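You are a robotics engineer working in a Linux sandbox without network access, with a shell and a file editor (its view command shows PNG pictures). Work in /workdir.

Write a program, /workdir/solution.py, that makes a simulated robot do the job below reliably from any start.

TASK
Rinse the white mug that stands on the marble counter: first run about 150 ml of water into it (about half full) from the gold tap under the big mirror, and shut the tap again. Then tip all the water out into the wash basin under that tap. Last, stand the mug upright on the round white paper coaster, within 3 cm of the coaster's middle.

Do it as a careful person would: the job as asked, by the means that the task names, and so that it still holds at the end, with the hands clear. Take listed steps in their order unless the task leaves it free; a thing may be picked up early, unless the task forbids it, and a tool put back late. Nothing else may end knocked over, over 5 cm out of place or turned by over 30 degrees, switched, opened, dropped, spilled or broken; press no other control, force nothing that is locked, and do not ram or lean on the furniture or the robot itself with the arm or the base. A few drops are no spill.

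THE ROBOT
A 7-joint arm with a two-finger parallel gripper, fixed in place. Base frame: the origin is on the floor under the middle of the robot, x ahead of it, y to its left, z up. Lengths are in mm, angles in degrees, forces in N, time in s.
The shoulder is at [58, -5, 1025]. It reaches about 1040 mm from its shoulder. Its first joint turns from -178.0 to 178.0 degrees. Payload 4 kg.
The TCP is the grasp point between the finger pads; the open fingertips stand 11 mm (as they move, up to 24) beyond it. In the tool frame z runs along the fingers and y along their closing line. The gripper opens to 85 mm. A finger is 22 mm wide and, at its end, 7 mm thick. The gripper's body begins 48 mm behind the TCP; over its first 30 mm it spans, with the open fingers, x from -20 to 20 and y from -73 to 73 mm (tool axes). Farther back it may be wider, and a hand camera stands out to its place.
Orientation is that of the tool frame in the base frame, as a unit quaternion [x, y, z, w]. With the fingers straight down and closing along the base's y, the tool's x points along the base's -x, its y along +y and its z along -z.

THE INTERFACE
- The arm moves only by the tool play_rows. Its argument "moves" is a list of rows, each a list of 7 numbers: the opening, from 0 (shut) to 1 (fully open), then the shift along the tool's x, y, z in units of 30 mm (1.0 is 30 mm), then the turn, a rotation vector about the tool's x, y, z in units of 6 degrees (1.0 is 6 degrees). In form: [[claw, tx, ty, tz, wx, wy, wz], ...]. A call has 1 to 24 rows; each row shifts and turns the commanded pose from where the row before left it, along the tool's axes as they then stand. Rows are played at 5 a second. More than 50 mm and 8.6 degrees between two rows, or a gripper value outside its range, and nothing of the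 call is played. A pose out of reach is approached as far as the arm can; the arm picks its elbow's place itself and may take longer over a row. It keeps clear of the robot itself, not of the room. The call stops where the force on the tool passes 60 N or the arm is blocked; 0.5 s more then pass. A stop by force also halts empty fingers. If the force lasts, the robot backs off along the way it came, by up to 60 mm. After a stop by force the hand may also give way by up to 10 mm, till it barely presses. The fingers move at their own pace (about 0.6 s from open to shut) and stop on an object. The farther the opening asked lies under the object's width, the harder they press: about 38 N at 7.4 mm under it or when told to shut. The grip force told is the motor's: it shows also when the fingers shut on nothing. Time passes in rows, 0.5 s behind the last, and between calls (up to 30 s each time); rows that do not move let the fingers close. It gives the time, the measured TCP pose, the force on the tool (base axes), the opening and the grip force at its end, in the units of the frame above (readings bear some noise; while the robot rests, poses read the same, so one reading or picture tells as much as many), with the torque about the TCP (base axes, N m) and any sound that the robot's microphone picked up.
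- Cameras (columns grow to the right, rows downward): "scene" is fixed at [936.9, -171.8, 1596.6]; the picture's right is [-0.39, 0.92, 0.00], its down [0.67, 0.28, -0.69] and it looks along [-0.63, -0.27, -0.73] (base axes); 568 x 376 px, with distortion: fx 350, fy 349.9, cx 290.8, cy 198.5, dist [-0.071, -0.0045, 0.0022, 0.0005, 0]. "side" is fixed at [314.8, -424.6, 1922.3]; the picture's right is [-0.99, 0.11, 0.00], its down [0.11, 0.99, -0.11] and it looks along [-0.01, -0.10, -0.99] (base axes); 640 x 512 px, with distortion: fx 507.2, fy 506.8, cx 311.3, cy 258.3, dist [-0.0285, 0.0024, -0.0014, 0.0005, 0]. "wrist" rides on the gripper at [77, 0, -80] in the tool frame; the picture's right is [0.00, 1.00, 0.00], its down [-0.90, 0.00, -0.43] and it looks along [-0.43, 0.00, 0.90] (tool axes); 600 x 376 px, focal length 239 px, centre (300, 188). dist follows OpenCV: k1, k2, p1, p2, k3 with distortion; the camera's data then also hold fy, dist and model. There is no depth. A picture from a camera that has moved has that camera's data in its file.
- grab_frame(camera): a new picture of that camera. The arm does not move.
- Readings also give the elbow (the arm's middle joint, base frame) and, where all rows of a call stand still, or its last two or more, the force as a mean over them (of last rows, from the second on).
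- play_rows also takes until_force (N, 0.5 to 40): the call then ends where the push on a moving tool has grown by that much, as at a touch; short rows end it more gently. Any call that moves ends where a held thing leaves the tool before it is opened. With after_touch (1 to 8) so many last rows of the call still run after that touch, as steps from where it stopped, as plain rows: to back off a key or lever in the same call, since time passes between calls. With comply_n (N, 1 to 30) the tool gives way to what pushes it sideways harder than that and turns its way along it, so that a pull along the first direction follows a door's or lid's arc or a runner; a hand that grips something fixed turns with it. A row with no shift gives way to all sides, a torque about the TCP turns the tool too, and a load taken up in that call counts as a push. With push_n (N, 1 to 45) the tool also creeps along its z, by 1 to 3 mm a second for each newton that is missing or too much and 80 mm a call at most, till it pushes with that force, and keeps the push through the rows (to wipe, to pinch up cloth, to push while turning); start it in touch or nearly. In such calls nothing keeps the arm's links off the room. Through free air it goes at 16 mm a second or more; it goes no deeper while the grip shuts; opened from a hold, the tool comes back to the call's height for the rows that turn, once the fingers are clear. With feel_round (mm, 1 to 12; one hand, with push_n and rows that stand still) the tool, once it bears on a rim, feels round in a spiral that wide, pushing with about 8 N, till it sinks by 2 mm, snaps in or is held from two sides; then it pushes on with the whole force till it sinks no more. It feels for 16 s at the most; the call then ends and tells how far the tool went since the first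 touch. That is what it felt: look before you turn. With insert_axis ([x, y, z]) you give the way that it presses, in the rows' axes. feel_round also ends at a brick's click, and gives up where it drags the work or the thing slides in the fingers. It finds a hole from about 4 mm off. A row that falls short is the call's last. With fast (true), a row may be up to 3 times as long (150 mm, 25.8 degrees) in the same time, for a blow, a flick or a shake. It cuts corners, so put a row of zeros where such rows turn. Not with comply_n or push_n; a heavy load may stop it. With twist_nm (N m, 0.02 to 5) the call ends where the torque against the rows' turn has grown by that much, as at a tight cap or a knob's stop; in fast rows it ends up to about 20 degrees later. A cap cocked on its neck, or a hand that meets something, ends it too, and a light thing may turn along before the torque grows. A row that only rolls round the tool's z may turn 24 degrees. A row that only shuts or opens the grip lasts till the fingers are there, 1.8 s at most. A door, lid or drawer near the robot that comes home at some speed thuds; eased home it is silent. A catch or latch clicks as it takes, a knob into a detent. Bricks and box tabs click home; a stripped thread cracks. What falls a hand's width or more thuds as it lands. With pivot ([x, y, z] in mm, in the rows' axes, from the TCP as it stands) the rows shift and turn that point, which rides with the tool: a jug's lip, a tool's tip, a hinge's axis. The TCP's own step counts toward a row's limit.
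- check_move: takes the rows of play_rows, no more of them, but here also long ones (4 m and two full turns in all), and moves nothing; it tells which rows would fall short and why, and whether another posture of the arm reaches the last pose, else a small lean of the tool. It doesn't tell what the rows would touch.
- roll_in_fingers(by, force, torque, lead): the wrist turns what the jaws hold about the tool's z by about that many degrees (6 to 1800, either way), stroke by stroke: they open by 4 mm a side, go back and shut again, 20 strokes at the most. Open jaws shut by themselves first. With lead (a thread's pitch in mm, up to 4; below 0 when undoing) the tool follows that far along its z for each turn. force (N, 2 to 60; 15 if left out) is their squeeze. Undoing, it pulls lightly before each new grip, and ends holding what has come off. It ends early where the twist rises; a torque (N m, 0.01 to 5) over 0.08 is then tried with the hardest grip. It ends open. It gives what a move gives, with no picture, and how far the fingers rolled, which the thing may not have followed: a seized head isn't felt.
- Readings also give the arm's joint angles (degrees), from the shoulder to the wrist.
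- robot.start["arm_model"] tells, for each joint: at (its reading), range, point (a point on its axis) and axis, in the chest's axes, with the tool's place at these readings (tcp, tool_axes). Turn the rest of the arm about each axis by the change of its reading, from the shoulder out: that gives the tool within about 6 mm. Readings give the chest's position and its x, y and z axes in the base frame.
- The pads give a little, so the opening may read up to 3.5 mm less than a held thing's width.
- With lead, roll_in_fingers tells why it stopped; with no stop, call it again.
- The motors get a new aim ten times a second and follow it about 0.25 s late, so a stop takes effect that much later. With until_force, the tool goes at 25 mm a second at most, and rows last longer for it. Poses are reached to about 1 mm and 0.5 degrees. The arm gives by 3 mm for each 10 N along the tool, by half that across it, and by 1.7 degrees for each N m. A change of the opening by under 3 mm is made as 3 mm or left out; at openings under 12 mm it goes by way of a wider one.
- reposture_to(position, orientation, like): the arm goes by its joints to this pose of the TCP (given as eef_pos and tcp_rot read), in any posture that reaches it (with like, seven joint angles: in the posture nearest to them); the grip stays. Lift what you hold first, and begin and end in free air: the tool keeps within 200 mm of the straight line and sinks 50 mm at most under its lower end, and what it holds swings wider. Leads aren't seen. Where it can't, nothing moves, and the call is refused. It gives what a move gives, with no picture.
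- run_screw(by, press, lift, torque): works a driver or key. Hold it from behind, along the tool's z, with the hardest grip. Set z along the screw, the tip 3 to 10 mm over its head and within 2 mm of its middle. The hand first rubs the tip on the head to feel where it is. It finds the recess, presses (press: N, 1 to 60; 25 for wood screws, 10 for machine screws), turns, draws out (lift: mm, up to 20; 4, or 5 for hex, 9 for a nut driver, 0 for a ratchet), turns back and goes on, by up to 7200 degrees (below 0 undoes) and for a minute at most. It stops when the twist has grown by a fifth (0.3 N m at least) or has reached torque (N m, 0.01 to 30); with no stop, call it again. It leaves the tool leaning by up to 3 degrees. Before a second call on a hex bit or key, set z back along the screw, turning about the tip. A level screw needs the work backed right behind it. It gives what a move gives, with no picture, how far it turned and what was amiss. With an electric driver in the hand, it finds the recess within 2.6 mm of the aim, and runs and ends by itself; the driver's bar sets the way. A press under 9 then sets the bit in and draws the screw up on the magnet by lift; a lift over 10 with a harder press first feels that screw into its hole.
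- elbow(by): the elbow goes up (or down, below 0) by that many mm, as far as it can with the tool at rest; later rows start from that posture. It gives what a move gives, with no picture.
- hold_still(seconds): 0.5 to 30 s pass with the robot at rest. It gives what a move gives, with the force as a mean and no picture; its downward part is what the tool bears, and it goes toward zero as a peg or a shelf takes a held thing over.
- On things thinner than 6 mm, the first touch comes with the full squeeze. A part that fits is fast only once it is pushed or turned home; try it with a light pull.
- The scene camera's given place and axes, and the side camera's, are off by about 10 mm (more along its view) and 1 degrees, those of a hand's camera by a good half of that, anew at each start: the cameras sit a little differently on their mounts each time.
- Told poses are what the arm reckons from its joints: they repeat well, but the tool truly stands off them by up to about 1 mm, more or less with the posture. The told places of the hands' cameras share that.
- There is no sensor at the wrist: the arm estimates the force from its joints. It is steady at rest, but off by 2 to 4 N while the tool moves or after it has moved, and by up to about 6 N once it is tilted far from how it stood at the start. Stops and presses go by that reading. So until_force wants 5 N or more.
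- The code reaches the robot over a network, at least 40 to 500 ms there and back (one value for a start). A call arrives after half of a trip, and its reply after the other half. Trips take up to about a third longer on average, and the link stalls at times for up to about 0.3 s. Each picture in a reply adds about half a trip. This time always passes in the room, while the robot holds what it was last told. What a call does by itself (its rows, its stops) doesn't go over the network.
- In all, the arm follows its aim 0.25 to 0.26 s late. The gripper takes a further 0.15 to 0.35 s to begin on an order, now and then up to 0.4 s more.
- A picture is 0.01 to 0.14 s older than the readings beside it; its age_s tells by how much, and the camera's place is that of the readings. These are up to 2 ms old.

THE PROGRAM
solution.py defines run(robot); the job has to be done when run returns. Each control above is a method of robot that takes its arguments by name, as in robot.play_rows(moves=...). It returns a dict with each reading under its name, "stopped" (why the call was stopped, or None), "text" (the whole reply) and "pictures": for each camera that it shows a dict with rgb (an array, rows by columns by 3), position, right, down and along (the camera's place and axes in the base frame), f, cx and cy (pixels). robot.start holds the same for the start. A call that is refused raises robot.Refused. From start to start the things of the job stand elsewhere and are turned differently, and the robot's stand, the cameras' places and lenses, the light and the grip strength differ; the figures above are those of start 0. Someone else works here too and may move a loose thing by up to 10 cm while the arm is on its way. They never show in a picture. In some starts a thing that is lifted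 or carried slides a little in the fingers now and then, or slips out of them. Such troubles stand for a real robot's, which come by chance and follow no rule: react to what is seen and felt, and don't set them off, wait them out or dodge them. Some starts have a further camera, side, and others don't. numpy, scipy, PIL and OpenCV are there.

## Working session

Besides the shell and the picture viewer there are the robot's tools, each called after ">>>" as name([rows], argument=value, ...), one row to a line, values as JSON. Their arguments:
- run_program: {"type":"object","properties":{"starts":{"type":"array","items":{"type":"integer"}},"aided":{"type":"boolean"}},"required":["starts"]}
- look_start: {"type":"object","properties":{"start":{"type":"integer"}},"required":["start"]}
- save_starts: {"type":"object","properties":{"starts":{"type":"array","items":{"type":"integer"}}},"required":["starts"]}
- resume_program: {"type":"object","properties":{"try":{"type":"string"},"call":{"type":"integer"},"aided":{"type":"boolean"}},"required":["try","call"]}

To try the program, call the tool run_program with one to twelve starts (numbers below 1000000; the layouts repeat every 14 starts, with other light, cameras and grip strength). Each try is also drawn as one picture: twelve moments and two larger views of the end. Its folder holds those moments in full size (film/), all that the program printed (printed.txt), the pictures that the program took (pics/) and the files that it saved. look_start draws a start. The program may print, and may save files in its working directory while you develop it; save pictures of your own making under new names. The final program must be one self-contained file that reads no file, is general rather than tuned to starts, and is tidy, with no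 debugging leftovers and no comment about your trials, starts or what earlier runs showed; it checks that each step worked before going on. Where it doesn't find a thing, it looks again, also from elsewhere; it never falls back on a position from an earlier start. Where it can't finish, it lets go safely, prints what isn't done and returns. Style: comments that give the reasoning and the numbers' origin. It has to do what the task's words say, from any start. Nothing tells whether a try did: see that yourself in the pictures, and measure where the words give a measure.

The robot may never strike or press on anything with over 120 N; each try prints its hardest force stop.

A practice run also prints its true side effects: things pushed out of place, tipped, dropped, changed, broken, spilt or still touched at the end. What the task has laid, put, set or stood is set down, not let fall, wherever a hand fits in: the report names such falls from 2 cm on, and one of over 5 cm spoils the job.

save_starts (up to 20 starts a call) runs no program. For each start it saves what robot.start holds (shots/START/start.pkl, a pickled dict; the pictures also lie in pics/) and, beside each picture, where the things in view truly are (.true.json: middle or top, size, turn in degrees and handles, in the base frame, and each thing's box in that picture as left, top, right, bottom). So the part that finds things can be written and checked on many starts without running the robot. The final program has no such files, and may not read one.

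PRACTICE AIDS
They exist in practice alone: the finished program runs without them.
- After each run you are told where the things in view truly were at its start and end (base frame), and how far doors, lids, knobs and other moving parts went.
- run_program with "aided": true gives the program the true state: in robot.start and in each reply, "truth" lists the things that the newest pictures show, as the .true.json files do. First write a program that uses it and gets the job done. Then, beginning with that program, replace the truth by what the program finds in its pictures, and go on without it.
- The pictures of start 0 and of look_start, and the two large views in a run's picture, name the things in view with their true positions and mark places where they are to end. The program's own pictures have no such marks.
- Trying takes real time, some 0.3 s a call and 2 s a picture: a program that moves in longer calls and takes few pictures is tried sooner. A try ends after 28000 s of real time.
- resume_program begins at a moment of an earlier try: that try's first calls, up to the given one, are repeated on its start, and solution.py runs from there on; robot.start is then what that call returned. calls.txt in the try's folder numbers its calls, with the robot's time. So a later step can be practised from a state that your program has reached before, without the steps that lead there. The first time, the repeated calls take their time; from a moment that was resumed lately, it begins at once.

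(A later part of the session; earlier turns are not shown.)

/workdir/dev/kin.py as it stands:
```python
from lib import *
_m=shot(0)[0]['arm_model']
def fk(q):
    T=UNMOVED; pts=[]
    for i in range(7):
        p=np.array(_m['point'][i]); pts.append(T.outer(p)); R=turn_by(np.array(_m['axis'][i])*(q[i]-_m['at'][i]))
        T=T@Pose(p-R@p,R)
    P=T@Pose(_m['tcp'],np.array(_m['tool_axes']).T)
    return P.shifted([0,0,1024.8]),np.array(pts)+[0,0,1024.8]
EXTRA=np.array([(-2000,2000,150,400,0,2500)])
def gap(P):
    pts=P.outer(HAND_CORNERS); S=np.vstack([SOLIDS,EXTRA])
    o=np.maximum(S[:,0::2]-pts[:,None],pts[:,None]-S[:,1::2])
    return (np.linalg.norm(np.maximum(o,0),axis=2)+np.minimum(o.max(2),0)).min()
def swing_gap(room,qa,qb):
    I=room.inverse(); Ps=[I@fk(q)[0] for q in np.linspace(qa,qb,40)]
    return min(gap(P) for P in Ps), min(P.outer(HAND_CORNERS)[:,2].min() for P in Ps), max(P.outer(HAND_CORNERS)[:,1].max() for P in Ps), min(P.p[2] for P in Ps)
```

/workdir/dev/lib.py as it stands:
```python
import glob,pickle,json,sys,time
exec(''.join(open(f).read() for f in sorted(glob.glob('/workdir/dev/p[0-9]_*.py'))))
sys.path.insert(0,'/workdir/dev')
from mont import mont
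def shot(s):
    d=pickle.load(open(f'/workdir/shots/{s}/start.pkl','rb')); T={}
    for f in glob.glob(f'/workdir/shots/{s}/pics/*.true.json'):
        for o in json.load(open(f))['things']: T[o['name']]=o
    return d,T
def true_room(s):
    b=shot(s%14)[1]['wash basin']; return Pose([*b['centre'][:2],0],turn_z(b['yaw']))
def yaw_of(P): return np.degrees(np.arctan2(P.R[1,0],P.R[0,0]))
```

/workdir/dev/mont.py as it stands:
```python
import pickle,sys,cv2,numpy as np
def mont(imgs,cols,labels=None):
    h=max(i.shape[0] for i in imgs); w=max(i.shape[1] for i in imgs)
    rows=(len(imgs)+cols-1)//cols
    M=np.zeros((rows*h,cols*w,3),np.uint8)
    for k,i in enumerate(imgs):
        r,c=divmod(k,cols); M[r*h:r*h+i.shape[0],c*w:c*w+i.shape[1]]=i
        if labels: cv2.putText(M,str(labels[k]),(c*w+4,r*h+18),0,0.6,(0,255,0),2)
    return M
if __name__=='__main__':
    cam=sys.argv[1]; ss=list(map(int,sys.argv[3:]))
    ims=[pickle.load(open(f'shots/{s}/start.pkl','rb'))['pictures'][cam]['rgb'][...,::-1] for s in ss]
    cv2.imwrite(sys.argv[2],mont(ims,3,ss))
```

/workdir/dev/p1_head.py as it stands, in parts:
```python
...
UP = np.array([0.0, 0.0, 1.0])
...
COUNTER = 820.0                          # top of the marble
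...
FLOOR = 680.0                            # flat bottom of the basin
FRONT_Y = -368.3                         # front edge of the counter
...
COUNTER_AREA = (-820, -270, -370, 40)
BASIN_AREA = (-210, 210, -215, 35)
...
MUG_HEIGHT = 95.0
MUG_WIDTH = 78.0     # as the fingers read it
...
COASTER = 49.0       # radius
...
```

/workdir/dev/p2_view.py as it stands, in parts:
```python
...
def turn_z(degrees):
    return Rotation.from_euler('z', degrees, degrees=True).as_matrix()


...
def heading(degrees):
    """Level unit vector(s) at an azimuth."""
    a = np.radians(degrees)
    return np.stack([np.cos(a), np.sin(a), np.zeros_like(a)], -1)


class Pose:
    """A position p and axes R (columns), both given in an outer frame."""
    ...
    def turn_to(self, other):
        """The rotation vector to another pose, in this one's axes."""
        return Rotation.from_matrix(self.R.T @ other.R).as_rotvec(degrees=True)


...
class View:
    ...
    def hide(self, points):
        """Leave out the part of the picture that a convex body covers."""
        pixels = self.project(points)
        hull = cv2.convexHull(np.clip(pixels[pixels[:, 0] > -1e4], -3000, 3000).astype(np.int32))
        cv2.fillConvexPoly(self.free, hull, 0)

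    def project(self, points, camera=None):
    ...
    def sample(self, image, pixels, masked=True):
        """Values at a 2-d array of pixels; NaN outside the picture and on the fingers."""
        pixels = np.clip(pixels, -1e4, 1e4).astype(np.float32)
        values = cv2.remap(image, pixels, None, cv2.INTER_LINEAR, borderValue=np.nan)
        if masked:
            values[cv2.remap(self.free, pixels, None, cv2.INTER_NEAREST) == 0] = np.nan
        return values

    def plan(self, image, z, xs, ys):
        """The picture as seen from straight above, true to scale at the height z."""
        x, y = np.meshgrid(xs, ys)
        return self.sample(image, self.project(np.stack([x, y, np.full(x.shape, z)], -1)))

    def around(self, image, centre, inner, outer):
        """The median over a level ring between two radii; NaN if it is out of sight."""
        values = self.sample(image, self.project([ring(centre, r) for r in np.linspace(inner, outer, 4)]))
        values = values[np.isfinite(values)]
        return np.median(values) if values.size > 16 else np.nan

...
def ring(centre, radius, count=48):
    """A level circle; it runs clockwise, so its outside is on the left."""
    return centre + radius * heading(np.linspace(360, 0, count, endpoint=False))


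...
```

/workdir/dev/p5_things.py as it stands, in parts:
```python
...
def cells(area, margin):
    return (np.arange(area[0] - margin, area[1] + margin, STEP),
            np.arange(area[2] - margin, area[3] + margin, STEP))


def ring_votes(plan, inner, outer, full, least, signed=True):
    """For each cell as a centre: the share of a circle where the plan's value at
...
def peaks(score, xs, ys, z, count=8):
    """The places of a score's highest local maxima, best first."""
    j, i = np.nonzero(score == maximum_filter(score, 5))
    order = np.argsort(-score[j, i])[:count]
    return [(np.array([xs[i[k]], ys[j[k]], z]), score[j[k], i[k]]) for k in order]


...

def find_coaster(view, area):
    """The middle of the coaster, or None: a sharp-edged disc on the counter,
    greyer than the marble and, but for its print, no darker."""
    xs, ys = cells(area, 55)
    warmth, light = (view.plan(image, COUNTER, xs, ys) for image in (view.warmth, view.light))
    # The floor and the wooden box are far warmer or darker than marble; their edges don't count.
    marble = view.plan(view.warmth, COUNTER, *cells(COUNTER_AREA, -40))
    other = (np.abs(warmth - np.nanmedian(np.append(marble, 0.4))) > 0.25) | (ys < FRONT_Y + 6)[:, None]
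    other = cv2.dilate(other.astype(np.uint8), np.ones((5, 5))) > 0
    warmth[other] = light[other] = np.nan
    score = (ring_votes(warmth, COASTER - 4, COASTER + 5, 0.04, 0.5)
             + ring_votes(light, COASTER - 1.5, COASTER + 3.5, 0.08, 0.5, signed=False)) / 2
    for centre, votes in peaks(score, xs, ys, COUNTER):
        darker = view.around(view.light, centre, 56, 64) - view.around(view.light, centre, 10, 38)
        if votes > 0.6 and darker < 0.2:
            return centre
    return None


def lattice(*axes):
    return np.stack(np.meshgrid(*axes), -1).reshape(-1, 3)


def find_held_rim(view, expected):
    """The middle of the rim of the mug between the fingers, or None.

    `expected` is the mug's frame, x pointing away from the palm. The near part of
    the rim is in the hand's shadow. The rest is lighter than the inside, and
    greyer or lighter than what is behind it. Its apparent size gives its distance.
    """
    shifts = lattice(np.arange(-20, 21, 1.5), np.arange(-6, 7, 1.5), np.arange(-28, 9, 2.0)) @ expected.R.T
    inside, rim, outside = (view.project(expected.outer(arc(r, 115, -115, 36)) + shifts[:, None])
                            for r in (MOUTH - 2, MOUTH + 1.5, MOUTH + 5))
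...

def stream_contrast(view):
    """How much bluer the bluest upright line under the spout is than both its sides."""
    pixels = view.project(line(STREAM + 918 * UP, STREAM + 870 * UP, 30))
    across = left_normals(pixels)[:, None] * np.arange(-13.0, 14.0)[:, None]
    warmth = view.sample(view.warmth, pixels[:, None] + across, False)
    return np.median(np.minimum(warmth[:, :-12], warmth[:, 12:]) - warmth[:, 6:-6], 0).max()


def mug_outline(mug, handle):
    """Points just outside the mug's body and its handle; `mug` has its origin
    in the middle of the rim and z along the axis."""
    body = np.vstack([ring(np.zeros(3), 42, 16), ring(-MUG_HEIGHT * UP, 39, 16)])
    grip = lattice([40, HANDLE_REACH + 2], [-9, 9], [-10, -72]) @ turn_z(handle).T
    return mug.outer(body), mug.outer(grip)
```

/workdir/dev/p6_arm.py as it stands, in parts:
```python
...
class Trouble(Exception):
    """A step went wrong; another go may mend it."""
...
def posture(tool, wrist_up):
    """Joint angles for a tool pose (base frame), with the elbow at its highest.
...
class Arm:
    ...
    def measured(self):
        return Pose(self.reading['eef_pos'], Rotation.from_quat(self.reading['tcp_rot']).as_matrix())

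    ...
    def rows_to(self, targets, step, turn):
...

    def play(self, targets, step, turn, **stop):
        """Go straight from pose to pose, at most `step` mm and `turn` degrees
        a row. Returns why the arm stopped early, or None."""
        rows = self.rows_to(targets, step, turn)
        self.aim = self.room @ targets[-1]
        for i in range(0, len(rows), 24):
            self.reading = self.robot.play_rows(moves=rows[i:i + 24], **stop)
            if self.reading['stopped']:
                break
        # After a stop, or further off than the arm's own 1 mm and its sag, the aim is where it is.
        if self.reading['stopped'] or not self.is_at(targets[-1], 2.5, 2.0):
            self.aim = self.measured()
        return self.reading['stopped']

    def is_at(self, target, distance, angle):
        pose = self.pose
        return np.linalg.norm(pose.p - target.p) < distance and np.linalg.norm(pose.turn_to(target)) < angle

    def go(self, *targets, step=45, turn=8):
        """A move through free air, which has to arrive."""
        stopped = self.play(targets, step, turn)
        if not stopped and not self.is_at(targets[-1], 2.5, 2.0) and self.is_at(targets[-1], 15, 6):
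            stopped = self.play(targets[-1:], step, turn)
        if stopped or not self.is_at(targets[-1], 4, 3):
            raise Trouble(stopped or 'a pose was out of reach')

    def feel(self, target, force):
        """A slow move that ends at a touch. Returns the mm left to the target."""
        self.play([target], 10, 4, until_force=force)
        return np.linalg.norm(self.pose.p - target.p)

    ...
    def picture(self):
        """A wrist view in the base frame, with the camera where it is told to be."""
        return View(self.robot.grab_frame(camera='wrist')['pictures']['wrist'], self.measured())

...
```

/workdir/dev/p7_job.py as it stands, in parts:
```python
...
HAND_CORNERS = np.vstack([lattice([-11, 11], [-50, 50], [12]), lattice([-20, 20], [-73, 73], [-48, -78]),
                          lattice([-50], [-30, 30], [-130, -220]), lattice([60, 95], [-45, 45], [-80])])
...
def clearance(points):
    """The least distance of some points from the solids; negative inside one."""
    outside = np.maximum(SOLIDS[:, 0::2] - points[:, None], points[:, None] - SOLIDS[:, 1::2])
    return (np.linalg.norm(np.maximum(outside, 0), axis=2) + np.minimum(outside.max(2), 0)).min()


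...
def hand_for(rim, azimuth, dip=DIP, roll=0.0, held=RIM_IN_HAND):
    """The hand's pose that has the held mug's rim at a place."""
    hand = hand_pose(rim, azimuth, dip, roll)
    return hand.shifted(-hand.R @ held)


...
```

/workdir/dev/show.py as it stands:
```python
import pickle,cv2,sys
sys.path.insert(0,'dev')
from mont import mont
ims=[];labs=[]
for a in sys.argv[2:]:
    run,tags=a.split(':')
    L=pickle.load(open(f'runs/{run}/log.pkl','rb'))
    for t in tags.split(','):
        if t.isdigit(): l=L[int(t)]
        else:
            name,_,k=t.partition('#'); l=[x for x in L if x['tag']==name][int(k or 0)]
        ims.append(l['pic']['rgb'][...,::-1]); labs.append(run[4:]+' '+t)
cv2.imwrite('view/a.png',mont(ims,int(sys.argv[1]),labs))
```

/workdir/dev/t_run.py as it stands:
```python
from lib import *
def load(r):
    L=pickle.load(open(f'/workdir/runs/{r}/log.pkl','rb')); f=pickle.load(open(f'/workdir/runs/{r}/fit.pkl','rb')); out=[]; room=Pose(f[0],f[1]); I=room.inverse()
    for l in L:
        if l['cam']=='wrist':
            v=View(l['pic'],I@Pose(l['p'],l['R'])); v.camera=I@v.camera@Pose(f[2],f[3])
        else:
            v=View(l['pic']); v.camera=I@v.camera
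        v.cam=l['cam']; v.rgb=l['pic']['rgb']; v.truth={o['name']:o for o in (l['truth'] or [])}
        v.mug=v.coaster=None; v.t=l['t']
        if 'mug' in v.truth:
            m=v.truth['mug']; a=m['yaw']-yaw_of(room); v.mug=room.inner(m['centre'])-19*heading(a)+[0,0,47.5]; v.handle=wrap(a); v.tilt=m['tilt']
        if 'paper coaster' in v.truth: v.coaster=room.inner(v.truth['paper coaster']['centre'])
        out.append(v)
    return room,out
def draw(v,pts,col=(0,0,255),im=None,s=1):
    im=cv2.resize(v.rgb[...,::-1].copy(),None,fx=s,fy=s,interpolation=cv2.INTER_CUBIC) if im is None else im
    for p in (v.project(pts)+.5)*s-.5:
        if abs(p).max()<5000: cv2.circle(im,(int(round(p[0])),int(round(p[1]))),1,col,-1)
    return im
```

View /workdir/view/a.png

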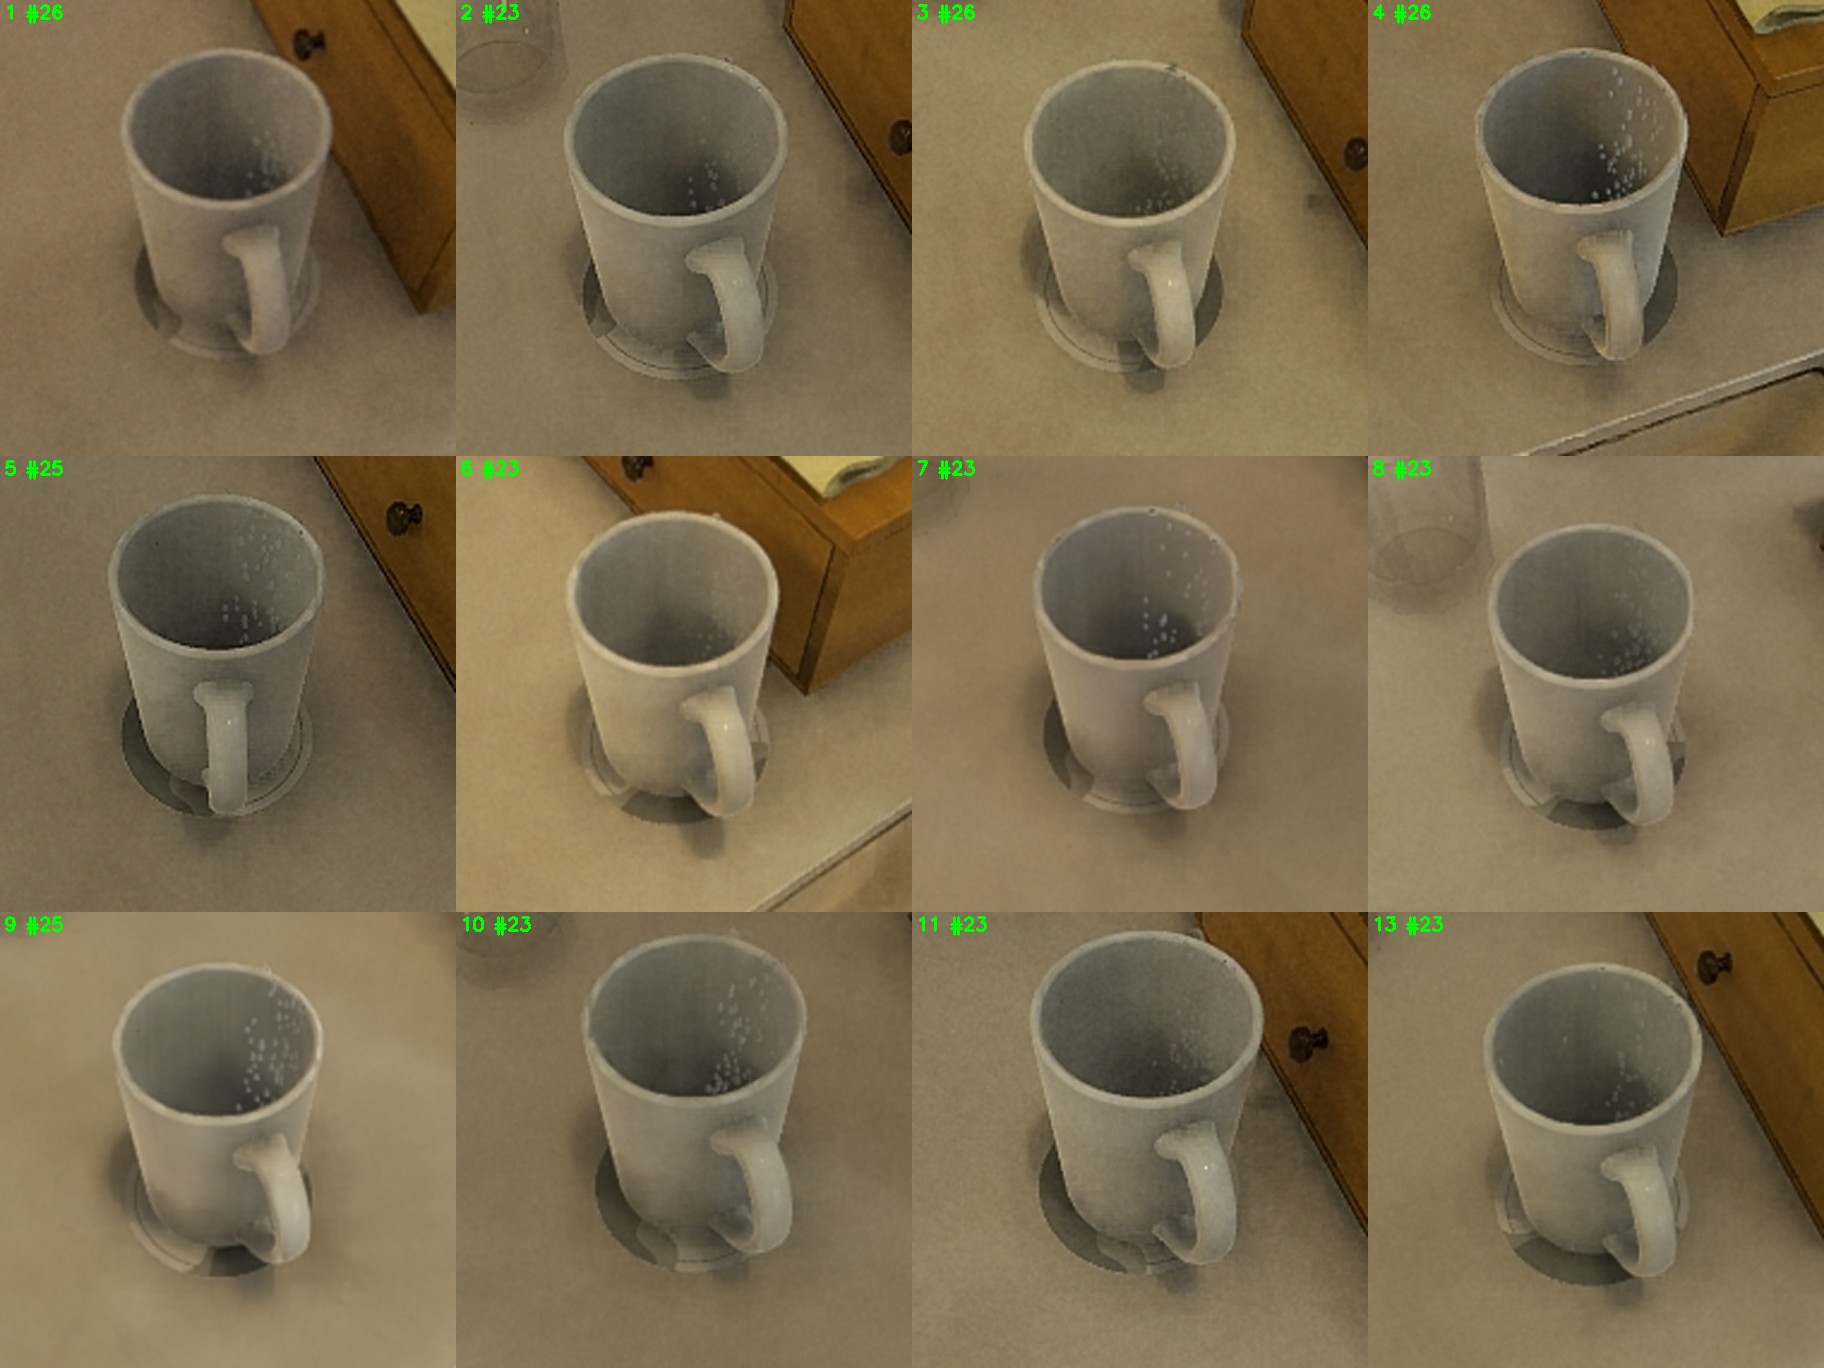

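```bash
cd /workdir && cat > /tmp/a.py <<'E'
import sys,re; sys.path.insert(0,'/workdir/dev')
from t_run import *
import lib
def under(view,rim):
    centres=np.array([*rim[:2],COUNTER])+lattice(np.arange(-24,25,1.0),np.arange(-24,25,1.0),[0])
    px=[view.project(ring(np.zeros(3),r,72)+centres[:,None]) for r in (COASTER-5,COASTER-2,COASTER+2,COASTER+5)]
    a,b,c,d=(view.sample(view.light,p) for p in px)
    w=view.sample(view.warmth,px[3])-view.sample(view.warmth,px[1])
    sharp=np.abs(c-b-0.66*(d-c+b-a)/1)
    e=np.abs(c-b)-np.abs(d-c)
    votes=np.clip(e/0.04,-0.5,1)+np.clip(w/0.03,-0.5,1)
    seen=np.isfinite(votes).sum(1)
    votes=np.nan_to_num(votes).sum(1)/np.maximum(seen,24)/2
    k=np.argmax(votes); return centres[k],votes[k],seen[k]
pk=lib.peaks
def g(*a,**k):
    r=pk(*a,**k); g.r=r; return r
lib.peaks=g
for r in ['012_start0']+[f'013_start{s}' for s in (1,2,3,4,5,6,7,8,9,10,11,13)]:
    T=open(f'/workdir/runs/{r}/trace.txt').read()
    k=int(re.search(r'find_mug #(\d+)',T[T.index('> place'):]).group(1))
    k0=[int(x) for x in re.findall(r'find_mug #(\d+)',T[T.index('> take'):])[:2]]
    room,V=load(r); C=[v.coaster for v in V if v.coaster is not None][-1]; out=[]
    for kk in [k,0,1]+k0:
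        v=V[kk]
        if v.mug is None: continue
        for part in mug_outline(Pose(v.mug,np.eye(3)),v.handle): v.hide(part)
        c,vo,n=under(v,v.mug); out.append((round(np.linalg.norm((c-C)[:2]),1),round(float(vo),2),int(n)))
    print(r,out)
    out=[]
    for kk in [int(x) for x in re.findall(r'find_coaster #(\d+)',T)]:
        v=V[kk]
        if v.mug is not None:
            if np.linalg.norm((v.mug-C)[:2])<30 and kk<k+1: continue
            for part in mug_outline(Pose(v.mug,np.eye(3)),v.handle): v.hide(part)
        find_coaster(v,COUNTER_AREA)
        tr=max([p[1] for p in g.r if np.linalg.norm(p[0]-C)<12]+[0]); fa=max([p[1] for p in g.r if np.linalg.norm(p[0]-C)>=12]+[0])
        out.append('%s%.2f/%.2f'%('*' if kk>=k else '',tr,fa))
    print('     ',*out[:9])
E
python3 /tmp/a.py 2>&1 | sed 's/np.float64//g'
```

```text
012_start0 [((0.7), 0.96, 27), ((133.2), 0.51, 24), ((130.1), 0.46, 24), ((137.9), 0.59, 25), ((124.4), 0.57, 21)]
      0.92/0.40 0.98/0.52 0.99/0.46 *0.82/0.40
013_start1 [((2.0), 0.94, 34), ((341.6), 0.0, 0), ((307.6), 0.44, 31), ((309.4), 0.48, 22), ((307.1), 0.45, 25)]
      0.93/0.57 0.98/0.47 0.97/0.60 *0.73/0.53 *0.00/0.57 *0.74/0.42 *0.79/0.41 *0.77/0.54 *0.00/0.58
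013_start2 [((1.7), 1.0, 29), ((128.7), 0.47, 25), ((125.1), 0.43, 19), ((125.8), 0.51, 21), ((129.4), 0.43, 24)]
      0.95/0.39 1.00/0.42 1.00/0.56 *0.95/0.38 *0.69/0.45 *0.71/0.69 *0.82/0.48 *0.92/0.42 *0.65/0.45
013_start3 [((2.0), 0.93, 35), ((186.9), 0.41, 24), ((192.2), 0.61, 17), ((193.5), 0.7, 24), ((198.6), 0.73, 27)]
      0.88/0.44 0.94/0.47 0.97/0.43 *0.86/0.45 *0.68/0.59 *0.75/0.86
013_start4 [((4.9), 0.97, 33), ((203.7), 0.37, 39), ((202.2), 0.38, 38), ((205.8), 0.41, 25), ((201.1), 0.52, 37)]
      0.98/0.61 0.99/0.47 1.00/0.45 *0.66/0.58 *0.35/0.41 *0.83/0.51 *0.86/0.44 *0.59/0.54 *0.00/0.42
013_start5 [((1.3), 1.0, 38), ((114.2), 0.42, 28), ((107.2), 0.36, 38), ((111.4), 0.44, 21), ((162.9), 0.41, 25)]
      0.97/0.42 0.99/0.48 1.00/0.39 *0.98/0.41 *0.77/0.59 *0.75/0.62 *0.84/0.48 *0.94/0.42 *0.75/0.58
013_start6 [((1.7), 0.94, 30), ((235.7), 0.52, 22), ((232.4), 0.46, 20), ((235.1), 0.55, 24), ((233.0), 0.47, 20)]
      0.92/0.47 0.97/0.48 0.98/0.51 *0.77/0.50 *0.51/0.51 *0.83/0.46 *0.80/0.64 *0.97/0.60 *0.99/0.49
013_start7 [((1.4), 0.96, 30), ((207.0), 0.47, 20), ((216.1), 0.6, 24), ((208.8), 0.57, 24), ((215.6), 0.57, 24)]
      0.97/0.59 0.99/0.54 0.99/0.44 *0.91/0.63
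013_start8 [((2.6), 0.94, 29), ((222.2), 0.63, 25), ((217.7), 0.59, 23), ((224.0), 0.56, 24), ((224.0), 0.57, 23)]
      0.93/0.47 0.98/0.52 0.99/0.58 *0.91/0.44 *0.85/0.51 *0.85/0.73 *0.80/0.60 *0.92/0.46 *0.86/0.51
013_start9 [((3.4), 0.93, 24), ((119.9), 0.8, 24), ((115.1), 0.71, 24), ((114.9), 0.59, 23), ((112.7), 0.52, 17)]
      0.97/0.48 0.99/0.38 1.00/0.60 *0.89/0.50 *0.00/0.57 *0.46/0.38 *0.86/0.80 *0.89/0.53 *0.00/0.54
013_start10 [((2.5), 0.99, 26), ((179.5), 0.47, 20), ((178.1), 0.6, 23), ((174.8), 0.62, 24), ((174.5), 0.66, 22)]
      0.97/0.47 0.99/0.46 1.00/0.39 *0.93/0.50 *0.81/0.46 *0.87/0.79 *0.80/0.60 *0.92/0.47 *0.98/0.45
013_start11 [((0.7), 0.98, 26), ((291.0), 0.55, 24), ((290.0), 0.67, 25), ((292.1), 0.55, 36), ((277.4), 0.61, 24)]
      0.92/0.47 0.97/0.50 0.99/0.56 *0.69/0.53 *0.78/0.49 *0.69/0.38 *0.87/0.45 *0.68/0.43 *0.85/0.45
013_start13 [((1.0), 0.97, 30), ((165.2), 0.53, 20), ((164.6), 0.42, 17), ((164.2), 0.67, 23), ((164.2), 0.57, 18)]
      0.96/0.40 0.99/0.47 1.00/0.43 *0.71/0.42 *0.54/0.74 *0.90/0.78 *0.90/0.43 *0.74/0.49 *0.53/0.68
```

```bash
cd /workdir && python3 - <<'E'
s=open('dev/p5_things.py').read()
a=s.index('def find_coaster'); b=s.index('def lattice')
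s=s[:a]+'''def find_coaster(view, area):
    """The middle of the bare coaster, or None: a sharp-edged disc on the counter,
    greyer than the marble and, but for its print, no darker."""
    xs, ys = cells(area, 55)
    warmth, light = (view.plan(image, COUNTER, xs, ys) for image in (view.warmth, view.light))
    # The floor and the wooden box are far warmer or darker than marble; their edges don't count.
    marble = view.plan(view.warmth, COUNTER, *cells(COUNTER_AREA, -40))
    other = (np.abs(warmth - np.nanmedian(np.append(marble, 0.4))) > 0.25) | (ys < FRONT_Y + 6)[:, None]
    other = cv2.dilate(other.astype(np.uint8), np.ones((5, 5))) > 0
    warmth[other] = light[other] = np.nan
    score = (ring_votes(warmth, COASTER - 4, COASTER + 5, 0.04, 0.6)
             + ring_votes(light, COASTER - 1.5, COASTER + 3.5, 0.08, 0.6, signed=False)) / 2
    for centre, votes in peaks(score, xs, ys, COUNTER):
        darker = view.around(view.light, centre, 56, 64) - view.around(view.light, centre, 10, 38)
        if votes > 0.72 and darker < 0.2:  # it gets about 0.9; glasses and shadows 0.6 at most
            return centre
    return None


def find_coaster_under(view, rim):
    """The middle of the coaster under the mug, or None. A third of its edge shows
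    round the mug's foot; unlike a shadow's, that edge is sharp."""
    centres = rim - MUG_HEIGHT * UP + lattice(np.arange(-24.0, 25), np.arange(-24.0, 25), [0])
    inner, outer, beyond = (view.project(ring(np.zeros(3), COASTER + r, 72) + centres[:, None]) for r in (-2, 2, 5))
    a, b, c = (view.sample(view.light, pixels) for pixels in (inner, outer, beyond))
    greyer = view.sample(view.warmth, beyond) - view.sample(view.warmth, inner)
    votes = (np.clip((np.abs(b - a) - np.abs(c - b)) / 0.04, -0.5, 1) + np.clip(greyer / 0.03, -0.5, 1)) / 2
    votes = np.nansum(votes, 1) / np.maximum(np.isfinite(votes).sum(1), 22)
    return centres[np.argmax(votes)] if votes.max() > 0.8 else None


'''+s[b:]
open('dev/p5_things.py','w').write(s)
E
python3 dev/show.py 3 012_start12:10,11,12,13,16,17
```

```text
(no output)
```

View /workdir/view/a.png

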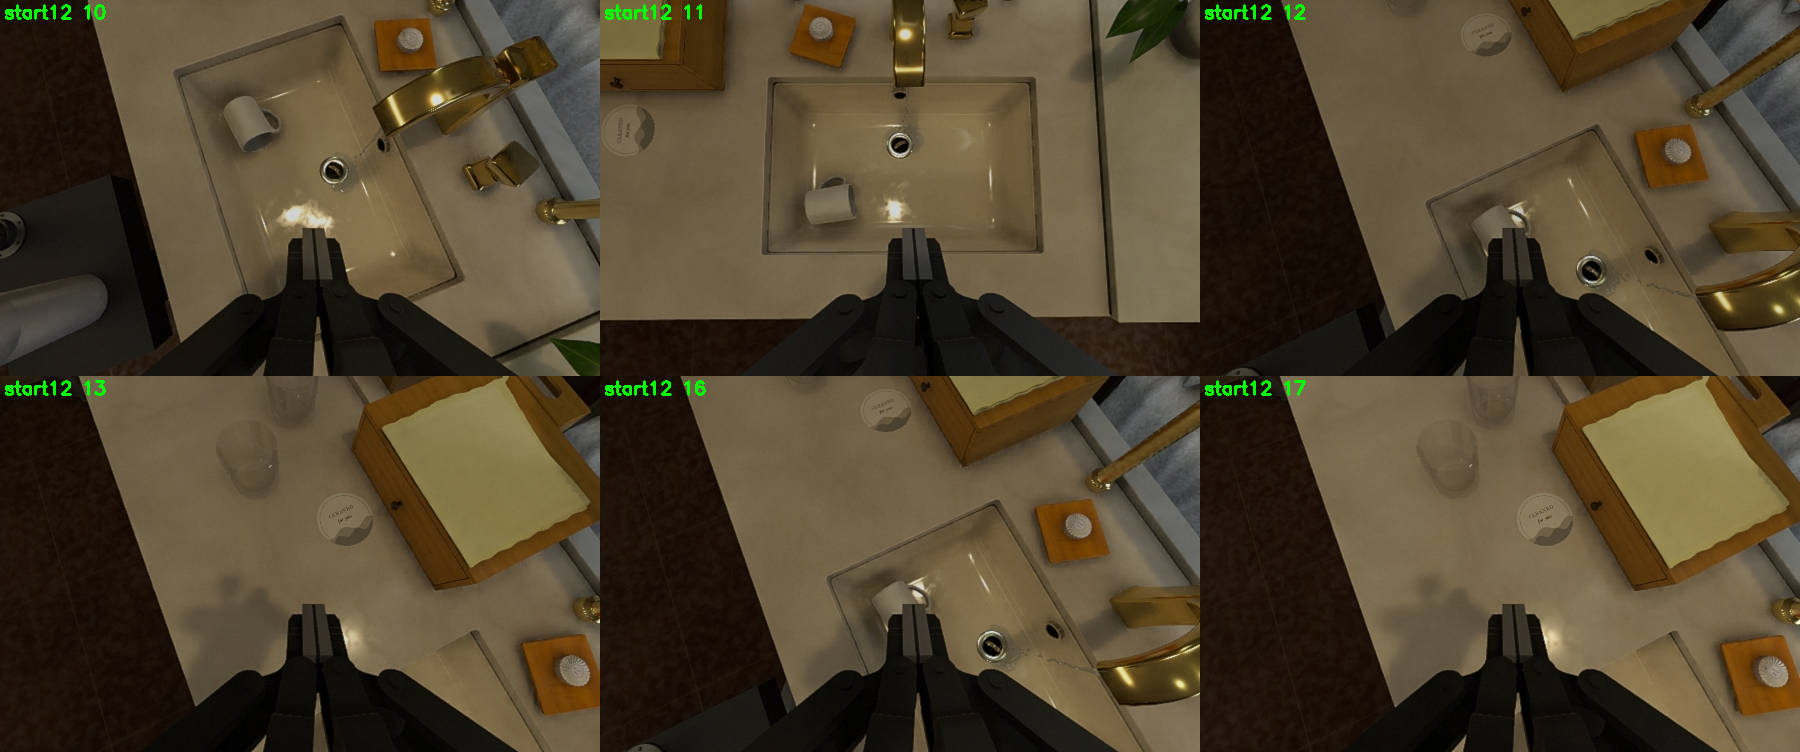

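```bash
cd /workdir && cp dev/p7_job.py dev/old_p7_v1.txt && python3 - <<'E'
s=open('dev/p5_things.py').read()
s=s.replace('''def stream_contrast''','''def lying_outline(eye, middles, azimuth, grown):
    """For mugs lying along an azimuth, their bodies grown by some mm:
    the points that form each one's outline for an eye."""
    axis, radius, half = heading(azimuth), MUG_WIDTH / 2 + grown, MUG_HEIGHT / 2 + grown
    along = (eye - middles) @ axis
    toward = eye - middles - along[:, None] * axis
    distance = np.linalg.norm(toward, axis=1, keepdims=True)
    toward /= distance
    grazing = np.arccos(radius / distance)
    spread = np.linspace(-0.8, 0.8, 8)
    angles, lengths = [], []
    for end in (-1, 1):
        # Where the eye sees an end's face, the far half of that circle is the outline.
        face = (end * along > half)[:, None]
        angles += [np.where(face, np.pi + spread * (np.pi - grazing), spread * grazing), end * grazing + 0 * spread]
        lengths += [end * half + 0 * spread, spread * half]
    angles, lengths = np.hstack(angles)[..., None], np.concatenate(lengths)[:, None]
    return (middles[:, None] + lengths * axis
            + radius * (np.cos(angles) * toward[:, None] + np.sin(angles) * np.cross(axis, toward)[:, None]))


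def find_lying_mug(view, area, ground):
    """The level frame of a mug on its side (origin in the body's middle, x along
    its axis), or None. Its outline is greyer inside than outside."""
    middles = lattice(np.arange(area[0], area[1], 7.0), np.arange(area[2], area[3], 7.0), [ground + MUG_WIDTH / 2])
    azimuths = np.arange(0, 180, 12.0)
    for slack in (7, 3, 1.5):
        votes = []
        for azimuth in azimuths:
            inside, outside = (view.sample(view.warmth, view.project(lying_outline(view.camera.p, middles, azimuth, by)))
                               for by in (-slack, slack))
            votes.append(np.nan_to_num(np.clip((outside - inside) / (0.1 + slack / 100), -0.5, 1)).mean(1))
        k, i = np.unravel_index(np.argmax(votes), np.shape(votes))
        middle, azimuth = middles[i], azimuths[k]
        near = np.linspace(-slack, slack, 9) * 1.2
        middles, azimuths = middle + lattice(near, near, [0]), azimuth + 2 * near
    DEBUG.append(np.max(votes))
    return Pose(middle, turn_z(azimuth)) if np.max(votes) > 0.35 else None


DEBUG = []


def stream_contrast''')
open('dev/p5_things.py','w').write(s)

s=open('dev/p6_arm.py').read()
a=s.index('    def play(self'); b=s.index('    def feel(self')
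s=s[:a]+'''    def play(self, targets, step, turn, **stop):
        """Go straight from pose to pose, at most `step` mm and `turn` degrees
        a row. Returns why the arm stopped early, or None."""
        # Two still rows let the lagging arm arrive before it is read or takes a picture.
        rows = self.rows_to(targets, step, turn) + [[self.claw, 0, 0, 0, 0, 0, 0]] * (0 if stop else 2)
        self.aim = self.room @ targets[-1]
        for i in range(0, len(rows), 24):
            self.reading = self.robot.play_rows(moves=rows[i:i + 24], **stop)
            if self.reading['stopped']:
                break
        # After a stop, or further off than the arm's own 1 mm and its sag, the aim is where it is.
        if self.reading['stopped'] or not self.is_at(targets[-1], 3, 2):
            self.aim = self.measured()
        return self.reading['stopped']

    def is_at(self, target, distance, angle):
        pose = self.pose
        return np.linalg.norm(pose.p - target.p) < distance and np.linalg.norm(pose.turn_to(target)) < angle

    def go(self, *targets, step=45, turn=8):
        """A move through free air, which has to arrive."""
        stopped = self.play(targets, step, turn)
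        if not stopped and not self.is_at(targets[-1], 3, 2) and self.is_at(targets[-1], 15, 6):
            stopped = self.play(targets[-1:], step, turn)
        if stopped or not self.is_at(targets[-1], 4, 3):
            raise Trouble(stopped or 'a pose was out of reach')

'''+s[b:]
open('dev/p6_arm.py','w').write(s)
E
cat > /tmp/a.py <<'E'
import sys,re; sys.path.insert(0,'/workdir/dev')
from t_run import *
room,V=load('012_start12'); ims=[]
for k in (0,10,11,12,13):
    v=V[k]; v.free[:]=1
    for area,g in ((BASIN_AREA,FLOOR),(COUNTER_AREA,COUNTER)):
        t=time.time(); m=find_lying_mug(v,area,g); print(k,None if m is None else (m.p.round(1),yaw_of(m)),round(DEBUG[-1],2),round(time.time()-t,2))
print(room.inner(V[10].truth['mug']['centre']),V[10].truth['mug'],room.inner(V[10].truth['mug']['handles'][0]))
import kin
np.set_printoptions(suppress=True,linewidth=200)
for s in (0,1,4,7,8):
    room=true_room(s); print(s)
    for az,dip,z in ((180,135,719),(180,135,800),(180,110,800),(180,90,800),(180,70,800),(180,45,800),(160,45,775),(145,45,775)):
        h=hand_for(np.array([-55,-130,z]),az,dip); print('  ',az,dip,np.round(posture(room@h,False)),round(clearance(h.outer(HAND_CORNERS))))
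E
python3 /tmp/a.py
```

```text
0 None 0.29 0.42
0 (array([-397.5, -210.2,  859. ]), np.float64(0.0)) 0.52 1.02
10 (array([-158., -166.,  719.]), np.float64(7.8)) 0.64 0.38
10 None 0.31 1.08
11 (array([-158. , -165.1,  719. ]), np.float64(7.8)) 0.63 0.38
11 None 0.33 1.1
12 (array([-167.1, -152.9,  719. ]), np.float64(81.6)) 0.41 0.39
12 None 0.34 1.03
13 None 0.33 0.47
13 None 0.29 1.0
[-161.53763134 -151.1222287   711.        ] {'name': 'mug', 'centre': [473.0, 233.0, 711.0], 'size': [116.0, 78.0, 95.0], 'yaw': 9.0, 'tilt': 89, 'foot_top_z': [649.0, 772.0], 'handles': [[522.0, 232.0, 687.0]]} [-160.5052659  -102.12289991  687.        ]
0
   180 135 [-53.  70.   0.  67.  36.  77.  34.] 40
   180 135 [-53.  61.   0.  69.  35.  82.  38.] 40
   180 110 [-63.  50.   0.  84.  21.  58.  50.] 41
   180 90 [-73.  45.   0.  92.  -0.  43.  73.] 42
   180 70 [-84.  46.   0.  97. -32.  40. 109.] 40
   180 45 [-96.  54.   0.  97. -60.  54. 144.] 40
   160 45 [-96.  54.   0. 112. -90.  43. 160.] 20
   145 45 [ -92.   52.    0.  122. -118.   42.  173.] 12
1
   180 135 [-27.  58.   0. 110.  62.  50.  15.] 40
   180 135 [-27.  47.   0. 112.  55.  55.  25.] 40
   180 110 [-42.  37.   0. 115.  37.  35.  55.] 41
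   180 90 [-56.  36.   0. 113.  -0.  31. 101.] 42
   180 70 [-69.  41.   0. 108. -27.  43. 137.] 40
   180 45 [-80.  54.   0.  98. -40.  65. 155.] 40
   160 45 [-85.  54.   0. 111. -58.  52. 162.] 20
   145 45 [-87.  52.   0. 122. -77.  46. 172.] 12
4
   180 135 [-49.  85.   0.  27.  33.  99.  45.] 40
   180 135 [-49.  77.   0.  30.  33. 103.  48.] 40
   180 110 [-57.  61.   0.  58.  17.  74.  50.] 41
   180 90 [-65.  53.   0.  72.  -0.  55.  65.] 42
   180 70 [-75.  52.   0.  82. -28.  45.  94.] 40
   180 45 [-85.  58.   0.  86. -62.  53. 132.] 40
   160 45 [-83.  56.   0. 102. -93.  39. 148.] 20
   145 45 [ -78.   54.    0.  111. -123.   35.  162.] 12
7
   180 135 [-41.  78.   0.  45.  27.  94.  33.] 40
   180 135 [-41.  70.   0.  47.  28.  99.  36.] 40
   180 110 [-48.  54.   0.  72.  16.  68.  40.] 41
   180 90 [-56.  47.   0.  88.  -0.  46.  56.] 42
   180 70 [-66.  45.   0.  99. -35.  33.  95.] 40
   180 45 [-78.  52.   0. 106. -80.  45. 148.] 40
   160 45 [ -73.   53.    0.  119. -119.   40.  170.] 20
   145 45 [ -66.   52.    0.  126. -148.   44.  179.] 12
8
   180 135 [ 24.  58.   0. 110.  56.  51.  14.] 40
   180 135 [ 24.  47.   0. 111.  50.  57.  24.] 40
   180 110 [  9.  36.   0. 117.  35.  36.  50.] 41
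   180 90 [ -6.  35.   0. 117.  -0.  28.  96.] 42
   180 70 [-20.  39.   0. 114. -31.  38. 136.] 40
   180 45 [-32.  52.   0. 105. -44.  60. 157.] 40
   160 45 [-36.  53.   0. 118. -66.  48. 168.] 20
   145 45 [ -38.   52.    0.  129.  -88.   45. -179.] 12
```

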